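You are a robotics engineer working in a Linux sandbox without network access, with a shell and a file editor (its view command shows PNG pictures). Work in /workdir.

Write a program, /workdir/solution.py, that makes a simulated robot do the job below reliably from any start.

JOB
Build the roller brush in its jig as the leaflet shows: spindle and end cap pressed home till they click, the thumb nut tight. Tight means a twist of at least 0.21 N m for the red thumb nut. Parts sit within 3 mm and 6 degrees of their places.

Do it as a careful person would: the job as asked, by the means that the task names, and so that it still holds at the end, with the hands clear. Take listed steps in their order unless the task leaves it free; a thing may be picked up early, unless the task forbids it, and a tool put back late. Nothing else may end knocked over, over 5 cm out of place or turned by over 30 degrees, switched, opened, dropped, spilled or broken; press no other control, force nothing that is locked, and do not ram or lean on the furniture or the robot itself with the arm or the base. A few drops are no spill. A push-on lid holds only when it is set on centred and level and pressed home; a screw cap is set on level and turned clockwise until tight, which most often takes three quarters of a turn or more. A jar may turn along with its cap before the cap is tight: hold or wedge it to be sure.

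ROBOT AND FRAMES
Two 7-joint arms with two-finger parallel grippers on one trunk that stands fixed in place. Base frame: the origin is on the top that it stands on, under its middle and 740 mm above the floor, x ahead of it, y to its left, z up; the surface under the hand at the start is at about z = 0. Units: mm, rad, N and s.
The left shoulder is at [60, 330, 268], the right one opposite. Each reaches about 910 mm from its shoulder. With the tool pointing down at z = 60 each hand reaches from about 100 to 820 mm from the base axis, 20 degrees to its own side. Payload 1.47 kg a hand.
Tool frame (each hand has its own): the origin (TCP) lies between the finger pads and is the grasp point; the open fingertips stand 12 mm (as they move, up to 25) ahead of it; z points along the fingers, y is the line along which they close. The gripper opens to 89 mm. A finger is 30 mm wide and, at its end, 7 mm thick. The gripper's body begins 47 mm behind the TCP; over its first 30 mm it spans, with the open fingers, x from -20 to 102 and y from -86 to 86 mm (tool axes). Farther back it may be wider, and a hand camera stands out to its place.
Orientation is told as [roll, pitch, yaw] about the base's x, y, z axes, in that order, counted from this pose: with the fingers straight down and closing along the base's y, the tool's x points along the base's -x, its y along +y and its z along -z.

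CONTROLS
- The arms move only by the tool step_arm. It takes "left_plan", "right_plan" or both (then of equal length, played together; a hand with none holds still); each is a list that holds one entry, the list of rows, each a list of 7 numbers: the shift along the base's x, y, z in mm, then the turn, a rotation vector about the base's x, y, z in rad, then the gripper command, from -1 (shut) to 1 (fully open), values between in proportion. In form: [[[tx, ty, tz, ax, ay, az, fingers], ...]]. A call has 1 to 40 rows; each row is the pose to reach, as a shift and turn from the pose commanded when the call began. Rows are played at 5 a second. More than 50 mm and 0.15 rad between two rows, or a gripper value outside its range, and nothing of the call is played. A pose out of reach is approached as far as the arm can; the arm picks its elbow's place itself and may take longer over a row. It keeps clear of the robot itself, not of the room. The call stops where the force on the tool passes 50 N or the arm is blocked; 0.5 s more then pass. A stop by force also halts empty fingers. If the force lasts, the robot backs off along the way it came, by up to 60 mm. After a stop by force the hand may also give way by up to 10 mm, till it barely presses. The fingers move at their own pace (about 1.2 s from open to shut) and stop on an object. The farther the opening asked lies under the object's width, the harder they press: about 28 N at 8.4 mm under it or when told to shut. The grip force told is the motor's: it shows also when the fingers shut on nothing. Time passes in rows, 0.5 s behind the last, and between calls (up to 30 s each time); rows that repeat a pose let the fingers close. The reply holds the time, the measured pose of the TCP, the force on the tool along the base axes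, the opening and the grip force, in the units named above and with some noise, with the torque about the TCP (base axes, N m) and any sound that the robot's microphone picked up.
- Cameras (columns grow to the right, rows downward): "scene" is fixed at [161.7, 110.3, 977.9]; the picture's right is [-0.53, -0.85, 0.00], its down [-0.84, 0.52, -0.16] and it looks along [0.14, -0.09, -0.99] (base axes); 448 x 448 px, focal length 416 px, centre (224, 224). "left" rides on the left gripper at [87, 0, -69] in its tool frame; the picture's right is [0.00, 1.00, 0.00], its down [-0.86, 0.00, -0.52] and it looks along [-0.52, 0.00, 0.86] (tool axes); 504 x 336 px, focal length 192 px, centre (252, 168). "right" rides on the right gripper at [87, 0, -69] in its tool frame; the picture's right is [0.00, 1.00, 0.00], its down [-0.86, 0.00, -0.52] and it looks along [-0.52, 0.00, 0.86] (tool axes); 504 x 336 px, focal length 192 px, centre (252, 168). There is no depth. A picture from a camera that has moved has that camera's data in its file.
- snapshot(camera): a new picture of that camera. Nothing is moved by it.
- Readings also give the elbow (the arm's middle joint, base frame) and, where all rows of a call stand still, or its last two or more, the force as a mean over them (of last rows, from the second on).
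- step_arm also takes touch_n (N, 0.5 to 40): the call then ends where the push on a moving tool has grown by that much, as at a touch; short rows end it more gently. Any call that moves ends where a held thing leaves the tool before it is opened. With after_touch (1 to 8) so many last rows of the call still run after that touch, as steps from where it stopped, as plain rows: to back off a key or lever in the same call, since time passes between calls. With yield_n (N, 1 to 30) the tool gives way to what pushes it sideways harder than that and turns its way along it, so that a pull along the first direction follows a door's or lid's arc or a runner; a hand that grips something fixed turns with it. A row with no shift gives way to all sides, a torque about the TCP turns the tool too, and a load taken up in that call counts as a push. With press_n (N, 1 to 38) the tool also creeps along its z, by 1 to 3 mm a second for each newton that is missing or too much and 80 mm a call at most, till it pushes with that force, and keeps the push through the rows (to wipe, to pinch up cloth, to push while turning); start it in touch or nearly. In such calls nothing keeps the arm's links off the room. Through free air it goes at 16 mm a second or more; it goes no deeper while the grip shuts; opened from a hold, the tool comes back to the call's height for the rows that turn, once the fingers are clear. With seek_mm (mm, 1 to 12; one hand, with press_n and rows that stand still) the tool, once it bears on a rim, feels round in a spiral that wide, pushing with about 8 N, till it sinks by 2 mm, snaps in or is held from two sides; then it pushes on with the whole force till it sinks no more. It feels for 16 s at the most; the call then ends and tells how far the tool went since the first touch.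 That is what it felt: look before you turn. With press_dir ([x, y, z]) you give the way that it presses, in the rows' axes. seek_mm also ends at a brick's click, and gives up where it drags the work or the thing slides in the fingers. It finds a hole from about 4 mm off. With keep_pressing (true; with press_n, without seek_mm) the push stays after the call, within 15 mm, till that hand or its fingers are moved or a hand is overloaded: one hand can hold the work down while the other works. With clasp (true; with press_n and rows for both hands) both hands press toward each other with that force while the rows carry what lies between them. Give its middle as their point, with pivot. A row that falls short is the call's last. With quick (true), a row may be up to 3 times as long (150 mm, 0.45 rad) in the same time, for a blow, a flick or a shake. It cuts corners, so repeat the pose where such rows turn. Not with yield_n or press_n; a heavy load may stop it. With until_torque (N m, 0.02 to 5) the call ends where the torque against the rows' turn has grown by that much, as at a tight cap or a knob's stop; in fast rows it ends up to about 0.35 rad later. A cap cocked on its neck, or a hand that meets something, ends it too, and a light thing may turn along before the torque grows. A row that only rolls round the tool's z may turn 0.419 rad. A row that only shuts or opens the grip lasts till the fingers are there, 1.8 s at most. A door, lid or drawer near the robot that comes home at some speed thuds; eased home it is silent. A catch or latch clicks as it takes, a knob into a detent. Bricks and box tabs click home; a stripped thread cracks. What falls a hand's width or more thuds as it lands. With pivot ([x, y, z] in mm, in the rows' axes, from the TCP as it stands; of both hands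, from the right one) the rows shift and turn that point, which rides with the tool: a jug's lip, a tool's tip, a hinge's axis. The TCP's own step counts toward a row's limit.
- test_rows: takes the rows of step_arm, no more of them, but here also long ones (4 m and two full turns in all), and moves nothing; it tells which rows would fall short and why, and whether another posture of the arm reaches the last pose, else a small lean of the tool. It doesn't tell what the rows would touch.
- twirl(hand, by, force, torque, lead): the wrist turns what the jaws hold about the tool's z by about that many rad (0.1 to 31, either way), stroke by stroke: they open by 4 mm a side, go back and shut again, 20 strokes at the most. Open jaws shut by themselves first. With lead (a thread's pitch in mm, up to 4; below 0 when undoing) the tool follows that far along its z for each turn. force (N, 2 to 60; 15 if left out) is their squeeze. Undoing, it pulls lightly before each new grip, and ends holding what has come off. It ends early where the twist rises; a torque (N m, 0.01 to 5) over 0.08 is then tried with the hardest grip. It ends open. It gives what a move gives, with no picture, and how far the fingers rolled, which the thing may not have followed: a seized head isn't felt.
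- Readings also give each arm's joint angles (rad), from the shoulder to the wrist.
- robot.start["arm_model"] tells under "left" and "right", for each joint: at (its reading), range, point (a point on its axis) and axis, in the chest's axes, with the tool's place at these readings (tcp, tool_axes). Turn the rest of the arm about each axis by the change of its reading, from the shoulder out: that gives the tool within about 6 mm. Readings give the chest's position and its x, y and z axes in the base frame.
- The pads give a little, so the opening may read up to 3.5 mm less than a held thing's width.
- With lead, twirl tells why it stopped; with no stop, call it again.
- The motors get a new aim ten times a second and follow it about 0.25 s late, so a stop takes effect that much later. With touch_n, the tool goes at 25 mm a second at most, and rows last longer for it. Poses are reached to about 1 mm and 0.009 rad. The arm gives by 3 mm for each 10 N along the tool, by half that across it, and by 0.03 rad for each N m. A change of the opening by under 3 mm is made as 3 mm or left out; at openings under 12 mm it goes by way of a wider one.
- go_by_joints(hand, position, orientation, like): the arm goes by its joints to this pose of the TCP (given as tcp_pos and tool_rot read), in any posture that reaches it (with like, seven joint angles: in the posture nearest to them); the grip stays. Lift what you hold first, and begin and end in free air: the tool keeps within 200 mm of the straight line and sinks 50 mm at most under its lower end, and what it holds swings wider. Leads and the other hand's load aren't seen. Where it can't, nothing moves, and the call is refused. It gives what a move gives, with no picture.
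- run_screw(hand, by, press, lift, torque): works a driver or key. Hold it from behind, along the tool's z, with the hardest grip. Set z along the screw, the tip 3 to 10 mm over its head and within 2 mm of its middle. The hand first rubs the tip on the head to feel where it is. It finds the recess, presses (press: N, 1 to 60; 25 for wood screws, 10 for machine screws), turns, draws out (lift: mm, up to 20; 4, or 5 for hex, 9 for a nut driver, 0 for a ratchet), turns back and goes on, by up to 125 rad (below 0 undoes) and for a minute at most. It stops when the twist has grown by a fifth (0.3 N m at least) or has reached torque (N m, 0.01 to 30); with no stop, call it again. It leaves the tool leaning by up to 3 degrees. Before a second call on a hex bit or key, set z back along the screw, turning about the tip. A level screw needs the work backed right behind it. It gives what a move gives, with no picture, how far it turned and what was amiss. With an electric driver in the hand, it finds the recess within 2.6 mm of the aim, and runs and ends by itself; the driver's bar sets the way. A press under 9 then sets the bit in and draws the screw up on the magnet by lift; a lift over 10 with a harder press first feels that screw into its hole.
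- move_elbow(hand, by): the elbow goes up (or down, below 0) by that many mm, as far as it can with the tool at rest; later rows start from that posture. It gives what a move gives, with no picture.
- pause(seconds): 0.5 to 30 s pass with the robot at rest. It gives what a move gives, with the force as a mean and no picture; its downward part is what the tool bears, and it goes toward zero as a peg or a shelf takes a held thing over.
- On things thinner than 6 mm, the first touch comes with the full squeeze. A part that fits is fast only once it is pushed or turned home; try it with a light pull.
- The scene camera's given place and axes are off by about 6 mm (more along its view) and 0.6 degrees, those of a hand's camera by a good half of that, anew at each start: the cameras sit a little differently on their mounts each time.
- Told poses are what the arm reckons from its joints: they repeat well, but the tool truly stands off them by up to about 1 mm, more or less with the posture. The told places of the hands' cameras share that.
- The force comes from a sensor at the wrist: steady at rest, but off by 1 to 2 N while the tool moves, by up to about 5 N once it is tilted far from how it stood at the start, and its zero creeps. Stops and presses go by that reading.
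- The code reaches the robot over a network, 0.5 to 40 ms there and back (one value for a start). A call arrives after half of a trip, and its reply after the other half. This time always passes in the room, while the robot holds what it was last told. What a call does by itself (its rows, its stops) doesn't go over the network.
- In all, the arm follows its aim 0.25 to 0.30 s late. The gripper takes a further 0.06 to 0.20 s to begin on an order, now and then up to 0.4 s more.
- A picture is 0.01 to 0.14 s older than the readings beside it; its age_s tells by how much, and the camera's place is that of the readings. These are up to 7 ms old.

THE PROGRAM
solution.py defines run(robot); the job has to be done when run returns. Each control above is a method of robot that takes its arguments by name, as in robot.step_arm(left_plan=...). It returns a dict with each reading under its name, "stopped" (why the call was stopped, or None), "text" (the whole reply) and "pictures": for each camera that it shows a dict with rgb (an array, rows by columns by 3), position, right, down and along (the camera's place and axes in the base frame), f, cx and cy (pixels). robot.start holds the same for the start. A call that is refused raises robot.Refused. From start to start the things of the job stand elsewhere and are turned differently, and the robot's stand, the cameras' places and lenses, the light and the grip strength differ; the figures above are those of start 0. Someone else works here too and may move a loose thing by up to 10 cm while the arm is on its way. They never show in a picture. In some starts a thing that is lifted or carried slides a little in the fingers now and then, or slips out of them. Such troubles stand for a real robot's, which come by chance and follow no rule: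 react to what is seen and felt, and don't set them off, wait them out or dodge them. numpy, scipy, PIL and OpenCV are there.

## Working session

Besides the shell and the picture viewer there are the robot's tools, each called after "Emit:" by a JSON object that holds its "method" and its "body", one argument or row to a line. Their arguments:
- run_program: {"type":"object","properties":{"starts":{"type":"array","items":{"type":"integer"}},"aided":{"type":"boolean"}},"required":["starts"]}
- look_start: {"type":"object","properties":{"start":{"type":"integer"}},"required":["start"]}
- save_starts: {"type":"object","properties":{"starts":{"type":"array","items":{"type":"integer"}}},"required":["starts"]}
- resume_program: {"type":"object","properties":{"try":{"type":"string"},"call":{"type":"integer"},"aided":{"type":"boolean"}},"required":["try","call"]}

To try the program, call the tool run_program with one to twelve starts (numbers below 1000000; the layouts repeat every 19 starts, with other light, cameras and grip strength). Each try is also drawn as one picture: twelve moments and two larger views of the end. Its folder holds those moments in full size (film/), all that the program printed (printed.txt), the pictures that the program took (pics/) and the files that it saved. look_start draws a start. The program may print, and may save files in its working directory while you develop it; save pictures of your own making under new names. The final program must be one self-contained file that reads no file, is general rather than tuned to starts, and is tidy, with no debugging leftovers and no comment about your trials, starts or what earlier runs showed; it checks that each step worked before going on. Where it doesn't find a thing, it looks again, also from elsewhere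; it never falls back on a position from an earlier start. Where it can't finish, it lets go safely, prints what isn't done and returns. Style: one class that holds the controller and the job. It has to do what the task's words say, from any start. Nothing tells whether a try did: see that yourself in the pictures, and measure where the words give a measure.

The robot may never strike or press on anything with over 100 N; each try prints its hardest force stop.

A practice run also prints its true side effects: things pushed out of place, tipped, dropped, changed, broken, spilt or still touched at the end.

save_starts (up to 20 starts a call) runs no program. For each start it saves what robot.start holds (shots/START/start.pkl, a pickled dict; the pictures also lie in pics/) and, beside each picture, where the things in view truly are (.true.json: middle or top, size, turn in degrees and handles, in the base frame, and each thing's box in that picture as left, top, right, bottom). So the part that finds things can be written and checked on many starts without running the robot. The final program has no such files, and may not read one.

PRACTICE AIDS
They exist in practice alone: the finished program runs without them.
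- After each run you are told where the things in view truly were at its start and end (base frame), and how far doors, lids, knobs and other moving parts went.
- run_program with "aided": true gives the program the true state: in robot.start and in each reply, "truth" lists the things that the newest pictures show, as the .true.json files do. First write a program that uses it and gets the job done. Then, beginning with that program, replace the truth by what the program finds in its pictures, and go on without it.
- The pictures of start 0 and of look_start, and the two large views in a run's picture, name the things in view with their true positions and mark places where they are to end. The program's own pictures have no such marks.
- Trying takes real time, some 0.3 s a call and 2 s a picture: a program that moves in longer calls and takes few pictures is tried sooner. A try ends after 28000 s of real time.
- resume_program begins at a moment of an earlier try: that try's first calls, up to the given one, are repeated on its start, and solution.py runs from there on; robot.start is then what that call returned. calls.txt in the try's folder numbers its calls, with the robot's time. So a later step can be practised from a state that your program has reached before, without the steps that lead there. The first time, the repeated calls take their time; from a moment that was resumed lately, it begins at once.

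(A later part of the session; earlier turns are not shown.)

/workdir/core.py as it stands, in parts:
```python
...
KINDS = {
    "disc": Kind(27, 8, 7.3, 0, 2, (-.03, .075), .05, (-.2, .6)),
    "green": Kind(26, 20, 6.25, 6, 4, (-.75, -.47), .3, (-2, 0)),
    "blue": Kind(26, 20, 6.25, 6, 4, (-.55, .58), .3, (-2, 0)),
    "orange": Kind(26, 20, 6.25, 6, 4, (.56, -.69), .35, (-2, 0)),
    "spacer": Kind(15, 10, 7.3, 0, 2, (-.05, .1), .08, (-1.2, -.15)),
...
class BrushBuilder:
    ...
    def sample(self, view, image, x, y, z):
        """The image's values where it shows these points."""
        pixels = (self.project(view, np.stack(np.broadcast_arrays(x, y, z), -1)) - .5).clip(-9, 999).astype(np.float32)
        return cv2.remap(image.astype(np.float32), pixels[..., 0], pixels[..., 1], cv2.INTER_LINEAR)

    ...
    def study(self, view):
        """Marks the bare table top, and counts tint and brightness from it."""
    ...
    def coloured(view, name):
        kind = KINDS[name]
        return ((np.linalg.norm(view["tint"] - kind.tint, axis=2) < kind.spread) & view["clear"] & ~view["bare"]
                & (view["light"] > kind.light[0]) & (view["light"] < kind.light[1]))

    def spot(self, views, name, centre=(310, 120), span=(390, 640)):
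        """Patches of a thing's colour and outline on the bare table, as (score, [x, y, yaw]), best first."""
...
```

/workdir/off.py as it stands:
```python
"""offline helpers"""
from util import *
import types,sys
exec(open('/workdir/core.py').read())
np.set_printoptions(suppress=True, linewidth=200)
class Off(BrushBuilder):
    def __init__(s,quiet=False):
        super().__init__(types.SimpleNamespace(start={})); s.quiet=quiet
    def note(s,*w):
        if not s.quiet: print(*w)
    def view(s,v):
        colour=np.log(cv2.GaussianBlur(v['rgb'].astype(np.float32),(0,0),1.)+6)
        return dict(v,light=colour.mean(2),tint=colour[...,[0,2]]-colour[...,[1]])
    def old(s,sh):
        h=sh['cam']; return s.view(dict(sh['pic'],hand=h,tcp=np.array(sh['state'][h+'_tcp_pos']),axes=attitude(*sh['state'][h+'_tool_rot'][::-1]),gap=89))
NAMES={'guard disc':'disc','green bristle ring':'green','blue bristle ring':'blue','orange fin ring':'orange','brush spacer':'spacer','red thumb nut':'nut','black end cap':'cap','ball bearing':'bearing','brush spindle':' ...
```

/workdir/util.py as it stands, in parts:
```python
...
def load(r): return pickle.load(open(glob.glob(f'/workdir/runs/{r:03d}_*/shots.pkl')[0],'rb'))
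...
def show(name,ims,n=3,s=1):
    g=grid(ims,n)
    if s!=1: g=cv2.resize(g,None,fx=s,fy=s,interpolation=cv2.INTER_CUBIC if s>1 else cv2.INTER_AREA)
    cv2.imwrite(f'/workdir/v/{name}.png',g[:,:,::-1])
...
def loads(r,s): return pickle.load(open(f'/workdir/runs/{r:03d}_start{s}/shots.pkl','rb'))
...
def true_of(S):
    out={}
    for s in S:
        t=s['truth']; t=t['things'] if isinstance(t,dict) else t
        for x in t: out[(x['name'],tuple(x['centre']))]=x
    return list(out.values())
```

```bash
cd /workdir; sed -n 740,1100p core.py; cat dev.py r2.py h22.py h24.py
```

```text
            closer = self.steel_rim(self.study(self.look(hand, "collar")), name, seen)
            seen = seen if closer is None else closer
        self.grip(hand, 2 * kind.radius - 12)
        held = (seen - self.tcp(hand)) @ self.axes(hand)
        self.note("gripped", name, self.width(hand), held.round(2), self.pose(hand).round(2))
        if not -3 < self.width(hand) - 2 * kind.radius < 1.2:
            self.grip(hand, self.opening(name))
            self.go(hand, self.backed(pose, 90))
            raise Setback(f"the fingers didn't close on the {name}")
        self.misses.pop()
        self.forget(seen)
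        self.holding, self.held, self.taken_at = name, held * [1, 0, 1], self.pose(hand)
        return hand

    def release(self, hand):
        name, self.holding = self.holding, None
        self.grip(hand, self.opening(name))
        self.note("released", name, self.tcp(hand), [l for l in self.now["text"].split("\n") if "heard" in l])

    def free_spots(self, name, near):
        """Other free spots on the table from which an upright hand can take a part to the jig, nearest first."""
        spots = [np.array([x, y, 0.]) for x in range(130, 470, 20) for y in range(-320, 600, 20)
                 if math.dist((x, y), near[:2]) > 25 and math.dist((x, y), self.jig[:2]) > 110]
        for spot in sorted(spots, key=lambda spot: math.dist(spot[:2], near[:2])):
            takers = [hand for hand in self.socket if 250 < self.polar(hand, spot)[0] < 600]
            if takers and np.linalg.norm(self.obstacles(spot)[:, :2] - spot[:2], axis=1).min() > KINDS[name].radius + 18:
                if any(cost < 2 and room > 8 for cost, *_, room in self.grasps(name, spot, takers, (0,))):
                    yield spot

    def plan_aside(self, hand, away):
        """The nearest free spot to which the held part can be taken by way of `away`, and the pose there."""
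        lean = min(LEANS, key=lambda lean: abs(lean - away[4]))
        for spot in self.free_spots(self.holding, self.tcp(hand)):
            choices = [choice for choice in self.grasps(self.holding, spot, [hand], (lean,)) if abs(choice[2][3] - away[3]) < 2.6]
            plan = self.reachable(choices, 6, [away])
            if plan:
                self.note("aside", spot)
                return spot, np.r_[spot - attitude(*plan[1][3:]) @ self.held, plan[1][3:]]
        raise Setback(f"there is no room to put the {self.holding} down")

    def set_aside(self, hand):
        """Puts the held part down where it can be taken upright; a spot that proves to be taken is left."""
        for _ in range(3):
            away = self.backed(self.pose(hand), 90 * (self.tcp(hand)[2] < 100))
            spot, pose = self.plan_aside(hand, away)
            self.go(hand, away, *self.route(hand, away, self.backed(pose, 90)), self.backed(pose, 35))
            self.nudge(hand, *(pose[:3] - self.tcp(hand) - [0, 0, 2]), touch=4)
            if self.tcp(hand)[2] < pose[2] + 6:
                break
            self.clutter = np.vstack([self.clutter, spot + [0, 0, 20]])
        self.loose.append((self.holding, spot[:2]))
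        self.release(hand)
        self.go(hand, self.backed(self.pose(hand), 90))

    def clear_round_jig(self):
        """Moves away the parts that the growing brush would shut in."""
        for name, xy in list(self.loose):
            if math.dist(xy, self.jig[:2]) < 75:
                self.set_aside(self.pick(name))

    def fetch(self, name):
        """Picks a part so that an upright hand that reaches the jig holds it; returns that hand."""
        for _ in range(3):
            hand = self.pick(name)
            if hand in self.socket and abs(self.pose(hand)[4]) < .1:
                return hand
            self.set_aside(hand)
        raise Setback(f"the {name} can't be taken upright")

    # ---------------------------------------------------------------- assembly

    def part(self, hand):
        """Where the middle of the held part's underside is."""
        return self.tcp(hand) + self.axes(hand) @ self.held

    def over_socket(self, hand, height, yaw):
        return np.r_[np.r_[self.socket[hand][:2], height] - attitude(yaw) @ self.held, yaw, 0]

    def yaw_at_jig(self, hand, flat=None):
        """The yaw for work at the jig that is nearest to the present one; a flat at `flat` meets the socket's."""
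        pose, socket = self.pose(hand), self.socket[hand]
        yaw = self.yaw_at(hand, socket, np.clip(self.turn_at(hand, socket, pose[3]), 1, 4.2))
        return yaw if flat is None else yaw + wrap(socket[2] - flat - (yaw - pose[3]), TAU / 6)

    def seat(self, name):
        """The height at which the underside of this part, the next in turn, comes to lie."""
        return CAP_SEAT if name == "cap" else self.stack_top

    def sag(self, view, name, place):
        """How far the held part has slid down the fingers, by the edges of its rims."""
        kind = KINDS[name]
        image = cv2.GaussianBlur(np.log(view["rgb"].astype(np.float32) + 8), (0, 0), .6)
        toward = math.atan2(*(view["position"] - place)[1::-1])
        arcs = [(kind.radius, kind.height, math.pi), (kind.radius, kind.height, 0), (kind.radius, 0, 0)]
        arcs += [(kind.bore, kind.height, 0), (kind.bore, kind.height, math.pi)] * (kind.bore > 0)
        drops, score = np.arange(-2, .6 * kind.height, .25), 0
        for radius, height, middle in arcs:
            c, s = heading(toward + middle + np.linspace(-.85, .85, 25))
            inner, outer = (self.sample(view, image, place[0] + r * c, place[1] + r * s, place[2] + height - drops[:, None])
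                            for r in (radius - .7, radius + .7))
            score += np.tanh(5 * np.linalg.norm(outer - inner, axis=2)).mean(1) / len(arcs)
        return drops[(score - .005 * abs(drops)).argmax()]

    def inspect(self, hand):
        """Measures how the part hangs in the fingers; returns the yaw of a flat of its hole, if it has one."""
        name, kind, view = self.holding, KINDS[self.holding], self.look(hand, "held " + self.holding)
        sag = self.sag(view, name, self.part(hand))
        self.note("inspect", name, sag, self.width(hand))
        if sag > 1.5:
            self.held = self.held + [0, 0, sag]
        if kind.sides:
            return self.fit(view, self.part(hand) + [0, 0, kind.height], kind.bore, kind.sides, search=4)[1]
        return None

    def lower(self, hand, enough):
        """Lowers the held part on the spindle as far as the hand can follow, or at least to `enough`.

        Where it misses the tip, it feels for it. Where it sticks on the hexagon, the hand gives way
        sideways; a round hole is wrung to and fro, a six-sided one is turned till its flats fit.
        """
        name, stacked = self.holding, self.holding in STACK
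        goal = max(self.seat(name) + (1 if stacked else -3), PALM_CLEAR - self.held[2])
        enough = max(enough, goal + 4)
        rim = SPINDLE_TOP - 5 if stacked else enough
        wring = np.array([1, 2, 3, 4, 3, 2, 1, 0]) * (0 if KINDS[name].sides else .14)
        for twist in (0, .05, -.1, .17, -.24, .34, -.44, .6, -.76, 0):
            self.nudge(hand, z=goal - self.part(hand)[2], touch=9 if stacked else 5)
            self.note("lowered", self.holding, self.part(hand).round(1), round(goal, 1), self.force(hand))
            if self.part(hand)[2] > rim:
                self.step(hand, np.zeros((3, 6)), press_n=8, seek_mm=4)
                self.note("seek", self.part(hand), self.now["stopped"], self.clicked)
            elif self.part(hand)[2] > enough:
                self.press(hand, 7, turns=wring)
                self.nudge(hand, *GIVE * self.force(hand))
            if self.part(hand)[2] < enough:
                return
            if self.part(hand)[2] > HEX_TOP - 1:
                self.nudge(hand, z=4)
                self.nudge(hand, turn=twist)
            if self.part(hand)[2] > rim:
                self.aim(hand, .6)
        raise Setback(f"the {name} sticks")

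    def put_on(self, name, enough):
        """Fetches a part and threads it on the spindle, as far as the hand can follow; returns the hand."""
        hand, self.clicked = self.fetch(name), False
        if name == "bearing":
            self.nudge(hand, z=15, stride=5)
        self.travel(hand, self.over_socket(hand, SPINDLE_TOP + 20, self.yaw_at_jig(hand)), hold=1)
        flat = self.inspect(hand)
        self.go(hand, self.over_socket(hand, SPINDLE_TOP + 4, self.yaw_at_jig(hand, flat)), hold=1)
        self.aim(hand, .6 if name in STACK else .35)
        self.lower(hand, enough)
        return hand

    def shows(self, hand, name, underside):
        """Looks from above the jig whether this part is on the spindle at this height."""
        kind, socket = KINDS[name], self.socket[hand]
        self.travel(hand, [*socket[:2], TRAVEL_Z, self.yaw_at_jig(hand), 0], hold=1)
        view = self.study(self.look(hand, "after " + name))
        angles = math.atan2(*(socket - view["position"])[1::-1]) + np.linspace(.9, TAU - .9, 40)[:, None]
        radii = np.linspace(min(kind.bore + 3, kind.radius - 4), kind.radius - 2.5, 6)
        share = self.sample(view, self.coloured(view, name), socket[0] + radii * np.cos(angles),
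                            socket[1] + radii * np.sin(angles), underside + kind.height).mean()
        self.note("shows", name, underside, round(float(share), 2))
        return share > .5

    def stand_spindle(self, hand):
        """Lowers the held spindle into the hole under it and presses it down, tapping round about where it misses.

        The first push also takes back what the spindle may have slid in the fingers.
        """
        start, self.clicked = self.tcp(hand)[:2], False
        self.nudge(hand, z=PALM_CLEAR - 8 - self.tcp(hand)[2], stride=2.5, touch=5)
        self.note("foot", self.tcp(hand), self.width(hand))
        self.push_home(hand)
        for tap in range(1, 30):
            if self.clicked or self.tcp(hand)[2] < FOOT_IN:
                return
            rim, offset = self.tcp(hand)[2], 1.1 * math.sqrt(tap) * heading(2.4 * tap)
            self.nudge(hand, z=5)
            self.nudge(hand, *(start + offset - self.tcp(hand)[:2]))
            self.nudge(hand, z=-30, stride=2, touch=4)
            self.note("tap", offset.round(1), self.tcp(hand))
            if self.tcp(hand)[2] < rim - 4:
                self.nudge(hand, *-offset / 2)
                self.push_home(hand)
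        raise Setback("the spindle doesn't go into its hole")

    def seat_spindle(self):
        self.clear_round_jig()
        hand = self.pick("spindle")
        self.nudge(hand, z=30, stride=10)
        yaw = self.yaw_at_jig(hand, self.pose(hand)[3] + TAU / 4)
        self.travel(hand, self.over_socket(hand, KINDS["jig"].height + 60, yaw), hold=1)
        self.aim(hand)
        self.stand_spindle(hand)
        if not self.clicked:
            self.aim(hand)
            self.push_home(hand)
        if not self.clicked:
            raise Setback("the spindle didn't click")
        self.release(hand)

    def put_back(self, hand):
        """Stands the held spindle in the block again."""
        self.travel(hand, self.taken_at + [0, 0, 80, 0, 0], hold=1)
        self.stand_spindle(hand)
        self.release(hand)

    def screw_nut(self):
        """Screws the nut down; it counts as tight once a fresh grip, too, is stopped by the torque."""
        hand = self.fitter = self.fitter or self.put_on("nut", THREAD_TOP + 3)
        stops = 0
        for _ in range(8):
            if not self.holding:
                self.gap[hand] = self.opening("nut")
                self.travel(hand, self.over_socket(hand, self.stack_top + 1.5, self.yaw_at_jig(hand)), hold=1)
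                self.aim(hand, .6)
            self.holding, self.held = None, np.array([0, 0, KINDS["nut"].tips + tip_length(2 * KINDS["nut"].radius)])
            reply = self.call("twirl", hand=hand, by=31, force=15, torque=NUT_TORQUE, lead=NUT_PITCH)
            self.note("twirl", reply["stopped"], self.part(hand).round(1), reply["fingers rolled"], reply["strokes"])
            self.gap[hand] = self.opening("nut")
            stops = stops + 1 if "torque asked" in (reply["stopped"] or "") else 0
            if stops == 2:
                return
        raise Setback("the nut didn't get tight")

    def press_cap(self):
        """Sets the cap on the bearing and presses it home with the shut fingertips."""
        hand = self.fitter = self.fitter or self.put_on("cap", CAP_SEAT + 4)
        if self.holding:
            self.release(hand)
        if not self.clicked:
            self.travel(hand, [*self.socket[hand][:2], SPINDLE_TOP + 45, self.yaw_at_jig(hand), 0])
            self.grip(hand, 0)
            self.nudge(hand, z=-25, stride=2.5, touch=4)
            self.push_home(hand)
        if not self.clicked:
            raise Setback("the cap didn't click")

    def mount_part(self, name):
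        if name == "spindle":
            return self.seat_spindle()
        if name == "nut":
            self.screw_nut()
        elif name == "cap":
            self.press_cap()
        else:
            self.release(self.put_on(name, self.seat(name) + 2.5))
        if not self.shows(self.active, name, self.seat(name)):
            raise Setback(f"the {name} isn't in its place")

    # ---------------------------------------------------------------- the job

    def find_jig(self):
        """Maps the table and has each arm that reaches the jig measure its socket."""
        views = self.photograph_table()
        found = self.spot(views, "jig")
        if not found or found[0][0] < .68:
            raise Setback("the jig isn't to be seen")
        self.jig = found[0][1]
        self.map_table(views)
        for hand in ("right", "left"):
            if self.polar(hand, self.jig)[0] < 620:
                self.calibrate(hand)
        if not self.socket:
            raise Setback("the jig's socket isn't to be seen")
        self.map_table(views)

    def let_go(self):
        """Draws the working hand back, puts down what it holds and parks it."""
        hand = self.active
        if hand is None:
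            return
        if not self.holding:
            self.grip(hand, max(self.gap[hand], self.width(hand) + 12))
        if self.tcp(hand)[2] < TRAVEL_Z - 60:
            self.go(hand, self.backed(self.pose(hand), 60))
        if self.holding == "spindle":
            self.put_back(hand)
        elif self.holding:
            self.set_aside(hand)
        pose = self.pose(hand)
        for inward in (0, 60, 120):
            above = np.r_[pose[:2] - inward * heading(self.polar(hand, pose)[1]), max(pose[2], TRAVEL_Z), pose[3:]]
            if self.reaches(hand, [above]):
                self.go(hand, above)
                break
        if self.reaches(hand, self.route(hand, self.pose(hand), PARK[hand])):
            self.park(hand)
        self.unwind(hand)
        self.active = None

    def recover(self, name):
        """Clears up after a setback; tells whether the part has come to its place all the same."""
        hand = self.active
        over_jig = hand in self.socket and math.dist(self.tcp(hand)[:2], self.socket[hand][:2]) < 12
        dropped_there = over_jig and not self.holding and name in STACK + ["bearing"]
        self.let_go()
        if dropped_there and self.shows(hand, name, self.seat(name)):
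            return True
        if self.socket:
            self.survey()
        return False

    def persist(self, name):
        """Mounts the next part, clearing up and trying again after a setback; tells whether that worked."""
        for attempt in range(6):
            try:
                if not (attempt and self.recover(name)):
                    if not self.socket:
                        self.find_jig()
                    self.mount_part(name)
                return True
            except (Setback, self.robot.Refused) as setback:
                print(f"Setback: {setback}.")
                self.note("SETBACK", setback)
        return False

    def build(self):
        for hand in SIDE:
            self.nudge(hand, z=340 - self.tcp(hand)[2])
        for hand in SIDE:
            self.unwind(hand)
        while self.todo and self.persist(self.todo[0]):
            name = self.todo.pop(0)
            self.stack_top += KINDS[name].height * (name != "spindle")
            self.fitter = None
        self.let_go()
import pickle
np.set_printoptions(suppress=True, linewidth=200)
class Dev(BrushBuilder):
    def __init__(s, robot):
        super().__init__(robot); s.shots=[]; s.log=open('log.txt','w')
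    def note(s,*w):
        print('%6.1f'%s.now['time_s'],*w,file=s.log,flush=True)
    def look(s,hand,tag=''):
        v=super().look(hand,tag)
        s.shots.append(dict({k:x for k,x in v.items() if k not in('light','tint')},tag=tag,time=s.now['time_s'],truth=s.now.get('truth'),mount=s.mount[hand].copy(),table=s.table_tint.get(hand)))
        return v
    def save(s):
        pickle.dump(s.shots,open('shots.pkl','wb'))
        pickle.dump({k:v for k,v in s.__dict__.items() if k not in('robot','log','shots','now')},open('state.pkl','wb'))
    def recover(s,name):
        s.note('TEXT',s.now['text'][-400:].replace('\n',' | '))
        s.look(s.active or 'left','setback'); s.save()
        return super().recover(name)
    def go(s,hand,*a,**k):
        try: super().go(hand,*a,**k)
        finally:
            e=np.array(s.now[hand+'_elbow']); 
            if e[2]<470: s.note('ELBOW',hand,e,s.pose(hand).round(2),s.now[hand+'_joint angles'])
def run(robot):
    b=Dev(robot)
    try: b.build(); print('GAVE UP '+b.todo[0] if b.todo else 'DONE')
    except Setback as e: print('CRASH',b.todo[:1],e)
    finally: b.save()
from off import *
import os,sys
from multiprocessing import Pool
def one(d):
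    st=pickle.load(open(d+'/state.pkl','rb')); S=pickle.load(open(d+'/shots.pkl','rb'))
    SV=[s for s in S if s['tag']=='survey'][:8]
    b=Off(True); b.mount=st['mount']; b.table_tint=st['table_tint']; b.jig=st['jig']
    V=[b.study(b.view(s)) for s in SV]
    sp=[t for t in true_of(SV) if t['name']=='brush spindle'][0]['centre']
    out=[]
    for sc,p in b.spot(V,'block')[:3]:
        e=max(b.rod_edges(V,p[:2]+25*heading(p[2]+t)) for t in (0,np.pi))
        out.append('%s%.2f/%.2f'%('*' if math.dist(p[:2],sp[:2])<40 else '',sc,e))
    return d[5:],out
ds=[d for d in sorted(glob.glob('runs/02[123]_start*')) if os.path.exists(d+'/state.pkl')]
with Pool(2) as p:
    for r in p.map(one,ds): print(*r)
from off import *
S=loads(35,73); b=Off(True)
st=pickle.load(open('runs/035_start73/state.pkl','rb')); b.table_tint=st['table_tint']; b.mount=st['mount']
print(b.table_tint)
V=[b.study(b.view(s)) for s in S if s['tag']=='survey'][:8]
print([(round(s,2),p.round(1)) for s,p in b.spot(V,'block')])
ims=[]
for v in V:
    q=b.project(v,[473,-84,26]).astype(int)
    if 0<q[0]<504 and 0<q[1]<190:
        c=b.sample(v,v['tint'],np.array([[473.+12]]),np.array([[-84.]]),26); l=b.sample(v,v['light'],np.array([[473.+12]]),np.array([[-84.]]),26)
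        print(v['hand'],q,c.ravel(),l.ravel())
        m=b.coloured(v,'block'); im=v['rgb'].copy(); im[m]=(255,0,255); ims+=[v['rgb'],im]
show('a',ims[:8],4,.75)
```

```bash
cd /workdir; cat off.py util.py; python3 h24.py; python3 h22.py
```

```text
"""offline helpers"""
from util import *
import types,sys
exec(open('/workdir/core.py').read())
np.set_printoptions(suppress=True, linewidth=200)
class Off(BrushBuilder):
    def __init__(s,quiet=False):
        super().__init__(types.SimpleNamespace(start={})); s.quiet=quiet
    def note(s,*w):
        if not s.quiet: print(*w)
    def view(s,v):
        colour=np.log(cv2.GaussianBlur(v['rgb'].astype(np.float32),(0,0),1.)+6)
        return dict(v,light=colour.mean(2),tint=colour[...,[0,2]]-colour[...,[1]])
    def old(s,sh):
        h=sh['cam']; return s.view(dict(sh['pic'],hand=h,tcp=np.array(sh['state'][h+'_tcp_pos']),axes=attitude(*sh['state'][h+'_tool_rot'][::-1]),gap=89))
NAMES={'guard disc':'disc','green bristle ring':'green','blue bristle ring':'blue','orange fin ring':'orange','brush spacer':'spacer','red thumb nut':'nut','black end cap':'cap','ball bearing':'bearing','brush spindle':'spindle'}
import pickle, cv2, numpy as np, json, glob
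def L(s): return pickle.load(open(f'/workdir/shots/{s}/start.pkl','rb'))
def truth(s):
    out={}
    for c in ('scene','left','right'):
        for t in json.load(open(f'/workdir/shots/{s}/pics/000_{c}.true.json'))['things']:
            out[(t['name'],tuple(t['centre']))]=t
    return list(out.values())
def ray(p,u,v):
    d=p['along']+p['right']*(u-p['cx'])/p['f']+p['down']*(v-p['cy'])/p['f']
    return p['position'],d/np.linalg.norm(d)
def tri(rs):
    A=np.zeros((3,3));b=np.zeros(3)
    for o,d in rs:
        M=np.eye(3)-np.outer(d,d);A+=M;b+=M@o
    return np.linalg.solve(A,b)
def proj(p,X):
    d=np.asarray(X,float)-p['position']; z=d@p['along']
    return np.stack([p['cx']+p['f']*(d@p['right'])/z,p['cy']+p['f']*(d@p['down'])/z],-1)
def load(r): return pickle.load(open(glob.glob(f'/workdir/runs/{r:03d}_*/shots.pkl')[0],'rb'))
def grid(ims,n):
    h=max(i.shape[0] for i in ims);w=max(i.shape[1] for i in ims)
    out=np.zeros((h*((len(ims)+n-1)//n),w*min(n,len(ims)),3),np.uint8)
    for k,i in enumerate(ims):
        if i.ndim==2: i=np.dstack([i]*3)
        out[k//n*h:k//n*h+i.shape[0],k%n*w:k%n*w+i.shape[1]]=i
    return out
def show(name,ims,n=3,s=1):
    g=grid(ims,n)
    if s!=1: g=cv2.resize(g,None,fx=s,fy=s,interpolation=cv2.INTER_CUBIC if s>1 else cv2.INTER_AREA)
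    cv2.imwrite(f'/workdir/v/{name}.png',g[:,:,::-1])
def ortho(p,c,a,b,wa,wb,res=0.25):
    """resample picture on the plane through c spanned by a (right), b (down)"""
    u,v=np.meshgrid(np.arange(-wa,wa,res),np.arange(-wb,wb,res))
    X=np.asarray(c,float)+u[...,None]*np.asarray(a,float)+v[...,None]*np.asarray(b,float)
    q=proj(p,X).astype(np.float32)
    return cv2.remap(p['rgb'],q[...,0]-0.5,q[...,1]-0.5,cv2.INTER_CUBIC)
def loads(r,s): return pickle.load(open(f'/workdir/runs/{r:03d}_start{s}/shots.pkl','rb'))
def survey(s): return loads(15 if s<9 else 16,s)
def true_of(S):
    out={}
    for s in S:
        t=s['truth']; t=t['things'] if isinstance(t,dict) else t
        for x in t: out[(x['name'],tuple(x['centre']))]=x
    return list(out.values())
{'left': array([ 0.03597017, -0.13519478], dtype=float32), 'right': array([ 0.02670661, -0.11104313], dtype=float32)}
[(0.49, array([476. , -80. ,   1.4])), (0.31, array([ 256. , -252. ,    1.4]))]
left [121 135] [ 0.24298792 -0.3000403 ] [-0.40136135]
right [348 130] [ 0.19555157 -0.20259483] [-0.43698144]
right [241 163] [ 0.23396449 -0.28550082] [-0.38855666]
021_start0 ['*0.67/0.10', '0.43/0.07', '0.35/0.10']
021_start1 ['*0.72/0.12', '0.37/0.14', '0.35/0.07']
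021_start10 ['*0.65/0.09', '0.47/0.07', '0.35/0.10']
021_start11 ['*0.70/0.13', '0.43/0.07', '0.40/0.07']
021_start12 ['*0.71/0.10', '0.39/0.09', '0.35/0.10']
021_start13 ['*0.69/0.12', '0.39/0.05', '0.36/0.06']
021_start14 ['*0.66/0.11', '0.40/0.09', '0.39/0.10']
021_start17 ['*0.72/0.10', '0.38/0.05', '0.33/0.06']
021_start2 ['*0.70/0.10', '0.42/0.07', '0.35/0.10']
021_start4 ['*0.70/0.14', '0.39/0.10', '0.36/0.10']
021_start8 ['*0.69/0.09', '0.37/0.11']
021_start9 ['*0.72/0.14', '0.41/0.11', '0.37/0.10']
022_start20 ['*0.71/0.11', '0.38/0.12', '0.34/0.16']
022_start22 ['*0.69/0.12', '0.42/0.10', '0.33/0.15']
022_start23 ['*0.70/0.15', '0.36/0.10']
022_start24 ['*0.73/0.17', '0.43/0.10', '0.37/0.09']
022_start25 ['*0.58/0.11', '0.58/0.10', '0.35/0.15']
022_start28 ['*0.73/0.15', '0.40/0.11', '0.38/0.09']
022_start29 ['*0.67/0.10', '0.36/0.07', '0.35/0.11']
022_start30 ['*0.66/0.12', '0.40/0.08', '0.39/0.07']
022_start34 ['*0.68/0.11', '0.35/0.13', '0.35/0.12']
022_start35 ['*0.60/0.13', '0.33/0.17', '0.31/0.07']
022_start36 ['*0.69/0.10', '0.37/0.07', '0.31/0.06']
022_start37 ['*0.66/0.11', '0.34/0.17', '0.33/0.09']
023_start20 ['*0.71/0.11', '0.39/0.12', '0.34/0.15']
023_start23 ['*0.70/0.14', '0.35/0.09', '0.35/0.10']
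023_start24 ['*0.73/0.17', '0.45/0.10', '0.37/0.10']
023_start28 ['*0.72/0.16', '0.40/0.11', '0.38/0.09']
023_start30 ['*0.67/0.13', '0.39/0.07', '0.39/0.07']
023_start36 ['*0.69/0.09', '0.37/0.06', '0.31/0.07']
```

View /workdir/v/a.png

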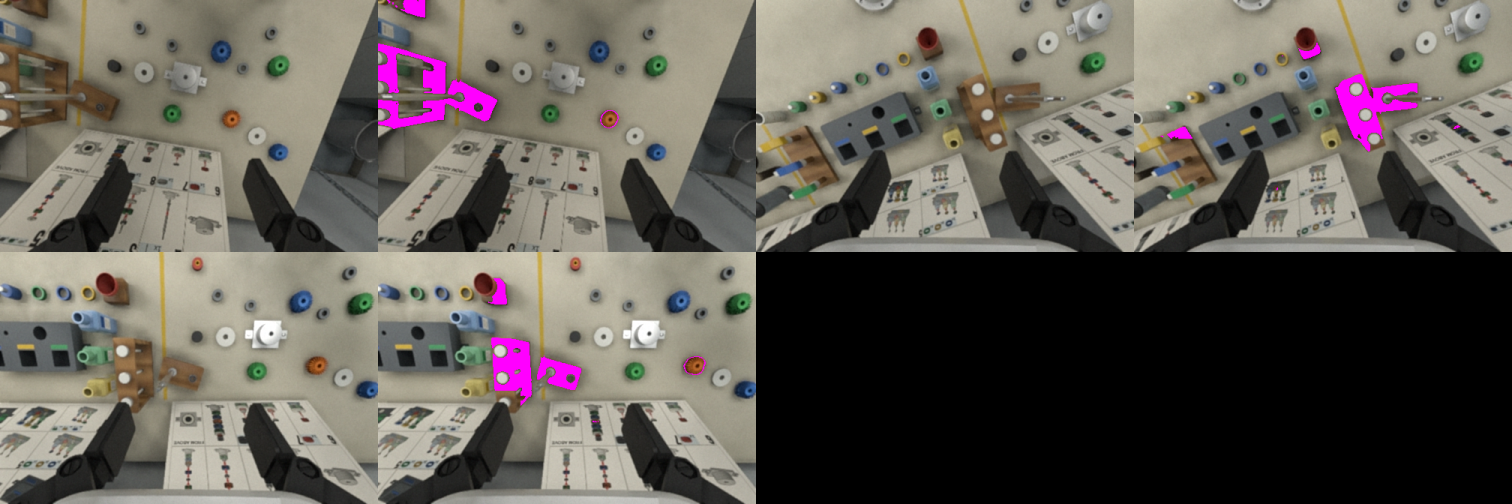

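```bash
cd /workdir; grep -n -E "map|SETBACK|sight|plan|fit|gripped (spindle|bearing)" runs/035_start73/log.txt | cut -c1-170 | grep -v "r [467]\.[0-9]* yaw" | head -70; cat > h25.py <<'E'
from off import *
S=loads(35,73); b=Off(True)
st=pickle.load(open('runs/035_start73/state.pkl','rb')); b.table_tint=st['table_tint']; b.mount=st['mount']
ims=[]
for s in S:
    if s['tag'] in('sight spindle','sight bearing'):
        v=b.study(b.view(s))
        print(s['tag'],s['time'],s['hand'],s['tcp'].round(),[(round(sc,2),p.round(1)) for sc,p in b.spot([v],'block',(473,-84),(180,180))])
        m=b.coloured(v,'block'); im=v['rgb'].copy(); im[m]=(255,0,255); ims+=[v['rgb'],im]
show('a',ims,4,.75)
E
python3 h25.py
```

```text
10:  28.7 map None [('green', [278.0, 405.0]), ('green', [468.0, 142.0]), ('blue', [278.0, 245.0]), ('blue', [518.0, 485.0]), ('orange', [450.0, 318.0]), ('nut', [185.0, 
11:  44.2 fit [359.76 159.03] off [-0.24 -0.97] r 5.62 yaw 30.1 score 0.87 res 0.037
12:  45.5 fit [360.3  159.27] off [0.54 0.24] r 5.66 yaw 29.3 score 1.05 res 0.066
13:  47.1 fit [359.49 159.24] off [-0.4  -0.36] r 5.48 yaw 34.6 score 0.72 res 0.033
15:  52.6 fit [360.04 160.79] off [-0.72  1.08] r 5.70 yaw 30.1 score 1.08 res 0.058
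16:  57.7 fit [359.3  160.14] off [-0.58  0.24] r 5.78 yaw 27.4 score 0.43 res 0.060
18:  59.1 fit [359.64 159.63] off [-0.15 -0.33] r 5.98 yaw 31.7 score 0.65 res 0.092
19:  60.7 fit [360.28 159.81] off [ 0.5  -0.12] r 5.80 yaw 31.0 score 0.79 res 0.053
21:  62.0 fit [360.02 159.74] off [ 0.17 -0.17] r 5.73 yaw 29.3 score 1.05 res 0.045
22:  62.0 fit [359.95 159.83] off [ 0.05 -0.05] r 5.65 yaw 29.6 score 1.05 res 0.066
23:  62.0 fit [359.94 159.97] off [0.04 0.1 ] r 5.70 yaw 30.3 score 1.08 res 0.063
24:  62.0 fit [359.99 159.8 ] off [ 0.09 -0.08] r 5.73 yaw 29.3 score 1.05 res 0.037
27:  73.9 fit [360.3  160.81] off [0.4  0.93] r 5.83 yaw 30.4 score 0.78 res 0.043
28:  75.1 fit [360.42 160.77] off [ 0.11 -0.04] r 5.59 yaw 31.3 score 1.07 res 0.035
29:  76.7 fit [359.91 160.67] off [-0.47  0.02] r 5.67 yaw 30.6 score 0.66 res 0.038
30:  82.0 fit [360.44 159.99] off [-0.65 -0.92] r 5.64 yaw 30.7 score 1.05 res 0.094
31:  87.1 fit [359.68 160.42] off [-0.64 -0.35] r 5.88 yaw 32.5 score 0.60 res 0.042
32:  88.5 fit [359.97 161.03] off [-0.27  0.34] r 5.79 yaw 30.9 score 0.80 res 0.055
33:  89.9 fit [359.41 160.07] off [-0.8  -0.69] r 5.80 yaw 30.2 score 0.86 res 0.041
34:  91.0 fit [359.92 160.53] off [-0.17 -0.15] r 5.76 yaw 29.9 score 1.06 res 0.050
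35:  91.0 fit [360.05 160.55] off [ 0.02 -0.09] r 5.64 yaw 30.9 score 1.09 res 0.035
36:  91.0 fit [360.1  161.01] off [0.06 0.37] r 5.71 yaw 30.2 score 1.08 res 0.093
37:  91.0 fit [359.98 160.6 ] off [-0.05 -0.04] r 5.76 yaw 29.8 score 1.05 res 0.047
46:  91.0 map None [('green', [280.0, 405.0]), ('green', [465.0, 142.0]), ('blue', [275.0, 240.0]), ('blue', [515.0, 482.0]), ('orange', [448.0, 315.0]), ('nut', [182.0, 
55: 116.8 map None [('green', [278.0, 405.0]), ('green', [465.0, 140.0]), ('blue', [275.0, 240.0]), ('blue', [520.0, 485.0]), ('orange', [448.0, 315.0]), ('nut', [182.0, 
65: 144.4 map None [('green', [465.0, 140.0]), ('green', [280.0, 405.0]), ('blue', [272.0, 242.0]), ('blue', [518.0, 485.0]), ('orange', [448.0, 315.0]), ('nut', [182.0, 
76: 175.4 map [ 432.         -200.            3.14159265] [('green', [465.0, 140.0]), ('green', [280.0, 405.0]), ('blue', [275.0, 242.0]), ('blue', [520.0, 485.0]), ('ora
77: 175.4 SETBACK no spindle is to be seen
86: 207.9 map [ 432.         -200.            3.14159265] [('green', [465.0, 140.0]), ('green', [280.0, 405.0]), ('blue', [275.0, 240.0]), ('blue', [518.0, 482.0]), ('ora
87: 207.9 plan right [ 407.   -200.    178.1    -1.57    0.  ] turn 1.9 room 8.0 cost -2.4
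95: 240.8 map [ 432.         -200.            3.14159265] [('green', [278.0, 405.0]), ('green', [465.0, 140.0]), ('blue', [275.0, 240.0]), ('blue', [520.0, 485.0]), ('ora
96: 240.8 plan right [ 407.   -200.    178.1    -0.52    0.  ] turn 0.9 room 0.9 cost -0.2
104: 273.7 map [476.        -52.          2.7925268] [('green', [280.0, 405.0]), ('green', [465.0, 140.0]), ('blue', [272.0, 242.0]), ('blue', [518.0, 485.0]), ('orange',
105: 273.7 plan right [452.51 -43.45 178.1   -0.87   0.  ] turn 1.5 room 31.1 cost -3.9
113: 306.3 map [480.         -60.           4.71238898] [('green', [278.0, 405.0]), ('green', [465.0, 142.0]), ('blue', [275.0, 242.0]), ('blue', [520.0, 485.0]), ('orang
114: 306.3 plan right [480.  -85.  178.1   0.    0. ] turn 0.5 room -7.0 cost 26.6
115: 314.8 fit [ 466.19 -108.35] off [-1.26 -4.85] r 12.85 yaw 60.0 score 0.28 res 0.035
116: 314.8 plan right [ 467.45 -103.49  178.1    -1.4     0.  ] turn 1.9 room -10.9 cost 35.7
117: 318.1 fit [ 466.31 -107.41] off [-5.35  1.21] r 12.83 yaw 60.0 score 0.27 res 0.045
118: 321.4 fit [ 466.29 -108.52] off [-0.01 -1.11] r 12.98 yaw 0.0 score 0.34 res 0.033
119: 322.7 gripped spindle 12.0 [ -1.48  -0.   171.1 ] [ 466.1 -107.4  177.1   -1.4    0. ]
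133: 348.7 plan right [367.5   45.    24.1   -0.64   0.  ] turn 1.5 room 15.1 cost -3.9
142: 365.3 plan right [465.   142.5   26.4   -0.66   0.  ] turn 1.5 room 19.0 cost -0.8
144: 368.1 fit [465.23 140.51] off [ 0.23 -4.49] r 5.83 yaw 44.0 score 0.93 res 0.043
154: 383.3 plan right [282.5  110.    26.9   -0.07   0.  ] turn 1.2 room 15.1 cost -4.0
164: 405.6 plan left [275.   242.5   26.4    0.79   0.  ] turn 1.2 room 12.1 cost -3.1
166: 408.7 fit [275.26 241.73] off [ 0.26 -0.77] r 5.80 yaw 17.3 score 0.96 res 0.059
174: 423.5 plan left [302.5 312.5  26.9   1.1   0. ] turn 1.2 room 28.1 cost -4.0
183: 440.2 plan left [447.5  315.    26.4    1.13   0.  ] turn 1.2 room 27.8 cost -4.0
185: 443.2 fit [447.48 315.02] off [-0.02  0.02] r 5.87 yaw 15.6 score 0.96 res 0.035
193: 458.0 plan left [257.5   17.5   26.9    0.17   0.  ] turn 1.2 room 52.5 cost -4.0
206: 478.9 plan left [520.  485.   26.4   1.5   0. ] turn 1.2 room 19.9 cost -4.0
208: 482.7 fit [519.97 483.37] off [-0.03 -1.63] r 5.84 yaw 30.9 score 0.94 res 0.047
216: 498.0 plan left [201.95 361.84  30.95   0.87   0.45] turn 0.7 room 19.6 cost 5.1
222: 505.1 plan left [309.7  339.2   30.95   1.21   0.45] turn 1.2 room 13.5 cost 4.9
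226: 513.3 plan left [310.   340.    26.9    1.39   0.  ] turn 1.3 room 17.0 cost -3.9
236: 531.2 plan left [277.5 405.   26.4   1.5   0. ] turn 1.2 room 70.1 cost -3.5
238: 534.7 fit [279.96 404.59] off [-0.04 -0.41] r 5.76 yaw 55.7 score 0.98 res 0.058
246: 549.4 plan left [482.5  405.    24.1    1.87   0.  ] turn 1.7 room 7.5 cost -2.3
259: 569.6 plan left [182.5  -40.    27.92   0.27   0.  ] turn 1.5 room 14.1 cost -3.9
261: 573.9 fit [184.22 -39.53] off [-3.28  0.47] r 3.92 yaw 0.0 score 0.93 res 0.072
275: 762.0 plan left [482.08 -49.53  61.99   0.09   0.  ] turn 0.8 room 10.3 cost -2.9
284: 790.6 map [476.         -80.           4.36332313] [('cap', [368.0, -38.0])]
285: 790.6 plan right [487.97 -47.11  61.99  -0.59   0.  ] turn 1.2 room 10.8 cost -3.6
296: 825.9 map [472.         -80.           4.53785606] [('cap', [368.0, -40.0])]
297: 825.9 plan right [478.08 -45.53  61.99  -0.58   0.  ] turn 1.2 room 11.0 cost -3.7
308: 861.0 map [476.         -80.           4.53785606] [('cap', [368.0, -35.0])]
309: 861.0 plan right [482.08 -45.53  61.99  -0.58   0.  ] turn 1.2 room 11.0 cost -3.7
320: 897.4 map [472.         -80.           4.71238898] [('cap', [368.0, -35.0])]
321: 897.4 plan right [472.   -45.    61.99  -0.57   0.  ] turn 1.2 room 11.0 cost -3.7
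sight spindle 217.1 right [ 407. -200.  268.] [(0.44, array([473. , -88. ,   1.2]))]
sight spindle 248.4 right [ 407. -200.  269.] [(0.53, array([473. , -80. ,   1.2]))]
sight spindle 281.9 right [453. -43. 268.] [(0.6, array([ 437., -200.,    0.])), (0.43, array([473. , -84. ,   1.4]))]
sight spindle 314.8 right [481. -85. 269.] [(0.61, array([473. , -80. ,   1.2]))]
sight spindle 318.1 right [ 467. -104.  268.] [(0.62, array([473. , -84. ,   1.4])), (0.46, array([ 405., -196.,    0.])), (0.41, array([ 533. , -220. ,    1.7]))]
sight bearing 765.5 left [482. -49. 152.] [(0.47, array([477. , -80. ,   1.4]))]
sight bearing 799.6 right [488. -47. 152.] [(0.42, array([477. , -88. ,   1.4])), (0.37, array([ 429., -200.,    0.]))]
sight bearing 834.9 right [478. -45. 152.] [(0.48, array([473. , -88. ,   1.2])), (0.36, array([ 425., -196.,    3.]))]
sight bearing 870.4 right [482. -46. 152.] [(0.44, array([473. , -84. ,   1.4])), (0.37, array([ 425., -200.,    0.]))]
sight bearing 906.6 right [473. -45. 152.] [(0.56, array([473. , -88. ,   1.2])), (0.37, array([ 421., -196.,    3.]))]
sight bearing 909.5 right [484. -55. 152.] [(0.45, array([477. , -88. ,   1.4])), (0.4, array([ 433., -196.,    0.]))]
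sight bearing 979.7 right [489. -48. 152.] [(0.49, array([477. , -84. ,   1.4])), (0.38, array([ 429., -196.,    0.]))]
sight bearing 1015.5 right [483. -46. 152.] [(0.46, array([477. , -88. ,   1.2])), (0.39, array([ 429., -200.,    0.]))]
sight bearing 1051.1 right [482. -46. 152.] [(0.55, array([477. , -88. ,   1.2])), (0.39, array([ 429., -200.,    0.]))]
```

View /workdir/v/a.png

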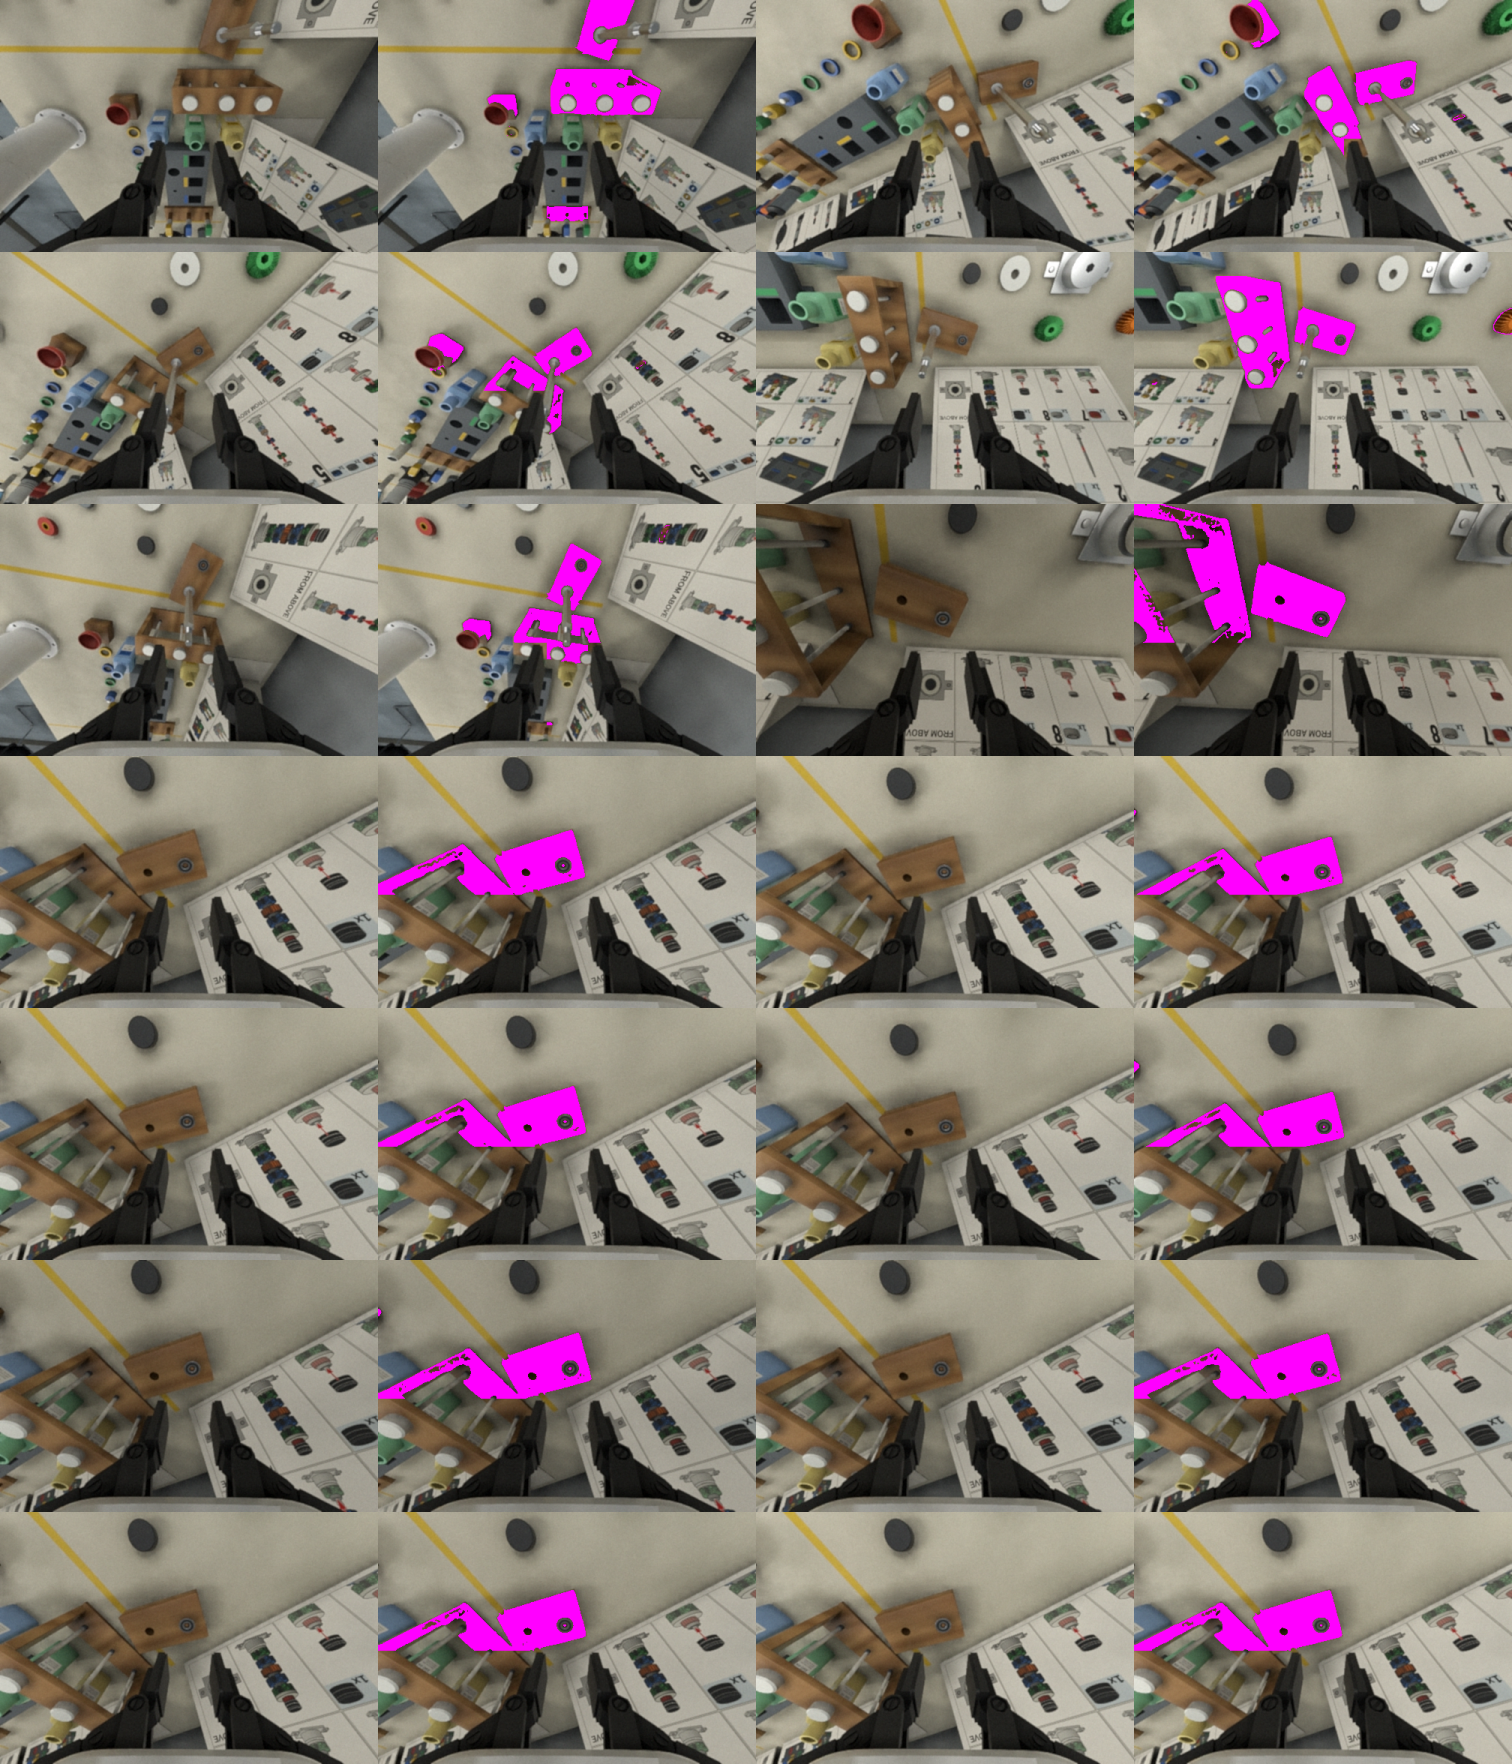

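```bash
cd /workdir; nproc; ls -d runs/0{21,22,23,29,30,31,32,33,34,35}_start*/shots.pkl 2>/dev/null | wc -l; cat > h26.py <<'E'
from off import *
import os,sys
from multiprocessing import Pool
def variants(b,views,centre=(310,120),span=(390,640)):
    name='block'; kind=KINDS[name]; cell=4.
    x,y=np.meshgrid(*[np.arange(c-s,c+s,cell) for c,s in zip(centre,span)],indexing='ij')
    size=int((2*kind.radius+20)/cell); a,c_=np.mgrid[-size:size+1,-size:size+1]*cell
    yaws=np.radians(np.arange(0,180,10))
    shapes=[np.maximum(abs(a*c+c_*s)-60,abs(c_*c-a*s)-35) for c,s in map(heading,yaws)]
    mean=lambda im,r: cv2.filter2D(im,-1,(r/r.sum()).astype(np.float32))
    sc={}
    for view in views:
        own,bare,clear=(b.sample(view,im,x,y,13) for im in(b.coloured(view,name),view['bare'],view['clear']))
        per={}
        for shape in shapes:
            core,rim,thin=shape<-1.5,(shape>5)&(shape<17),(shape>5)&(shape<12)
            co,ri,th=mean(own,core),mean(own,rim),mean(own,thin)
            alone=np.minimum(1,2.2*mean(bare,rim)/np.maximum(mean(clear,rim),.5))
            vis=mean(clear,rim)
            for k,v in dict(old=(co-2*ri)*alone,noalone=(co-2*ri)*vis,one=(co-ri)*alone,three=(co-3*ri)*vis,thin=(co-2*th)*vis,sq=(co-2*ri)*np.sqrt(np.maximum(alone,0))*vis).items():
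                per.setdefault(k,[]).append(ndimage.gaussian_filter(v,1))
        for k in per: sc.setdefault(k,[]).append(per[k])
    out={}
    for k in sc:
        s=np.sort(sc[k],axis=0)[-2:].mean(0); best=s.max(0)
        pk=np.argwhere((best==ndimage.maximum_filter(best,int(2.5*35/cell)))&(best>.1))
        out[k]=sorted([(float(best[i,j]),np.array([x[i,j],y[i,j],yaws[s[:,i,j].argmax()]])) for i,j in pk],key=lambda t:-t[0])
    return out
def one(d):
    st=pickle.load(open(d+'/state.pkl','rb')); S=pickle.load(open(d+'/shots.pkl','rb'))
    SV=[s for s in S if s['tag']=='survey'][:8]
    if len(SV)<8 or SV[0]['truth'] is None: return None
    b=Off(True); b.mount=st['mount']; b.table_tint=st['table_tint']; b.jig=st['jig']
    V=[b.study(b.view(s)) for s in SV]
    T=true_of(SV)
    sp=[t for t in T if t['name']=='brush spindle'][0]['centre']; be=[t for t in T if t['name']=='ball bearing'][0]['centre']
    sp,be=np.array(sp[:2]),np.array(be[:2]); c=sp+(be-sp)*25/60
    r={}
    for k,f in variants(b,V).items():
        t=[(s,math.dist(p[:2],c)) for s,p in f if math.dist(p[:2],c)<25]; w=[s for s,p in f if math.dist(p[:2],c)>=25]
        r[k]=(t[0] if t else (0,99))+(w[0] if w else 0,)
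    return d[5:],r
if __name__=='__main__':
    ds=[d for d in sorted(glob.glob('runs/02[12]_start*')+glob.glob('runs/03[35]_start*')) if os.path.exists(d+'/state.pkl')]
    with Pool(2) as p: R=[r for r in p.map(one,ds) if r]
    for k in R[0][1]:
        a=np.array([r[k] for _,r in R]); m=a[:,0]-a[:,2]; o=np.argsort(m)[:4]
        print(k,'true min %.2f med %.2f'%(a[:,0].min(),np.median(a[:,0])),'false max %.2f med %.2f'%(a[:,2].max(),np.median(a[:,2])),'err max %.1f'%a[:,1].max(),[(R[i][0],round(m[i],2)) for i in o])
E
time python3 h26.py
```

```text
2
51
old true min 0.49 med 0.70 false max 0.58 med 0.39 err max 4.8 [('022_start25', np.float64(0.0)), ('035_start63', np.float64(0.12)), ('035_start73', np.float64(0.18)), ('021_start10', np.float64(0.18))]
noalone true min 0.58 med 0.69 false max 0.57 med 0.36 err max 6.7 [('035_start63', np.float64(0.15)), ('022_start25', np.float64(0.15)), ('035_start71', np.float64(0.22)), ('033_start71', np.float64(0.24))]
one true min 0.58 med 0.73 false max 0.65 med 0.52 err max 6.4 [('022_start25', np.float64(-0.02)), ('035_start63', np.float64(0.1)), ('035_start73', np.float64(0.14)), ('021_start10', np.float64(0.15))]
three true min 0.53 med 0.67 false max 0.49 med 0.34 err max 6.7 [('035_start63', np.float64(0.18)), ('022_start25', np.float64(0.19)), ('035_start75', np.float64(0.21)), ('022_start37', np.float64(0.21))]
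thin true min 0.55 med 0.64 false max 0.59 med 0.36 err max 6.7 [('022_start25', np.float64(0.05)), ('035_start63', np.float64(0.05)), ('035_start71', np.float64(0.14)), ('033_start71', np.float64(0.15))]
sq true min 0.53 med 0.69 false max 0.56 med 0.35 err max 6.7 [('022_start25', np.float64(0.06)), ('035_start63', np.float64(0.15)), ('035_start71', np.float64(0.22)), ('035_start73', np.float64(0.23))]
real	1m57.550s
user	3m21.940s
sys	0m9.440s
```

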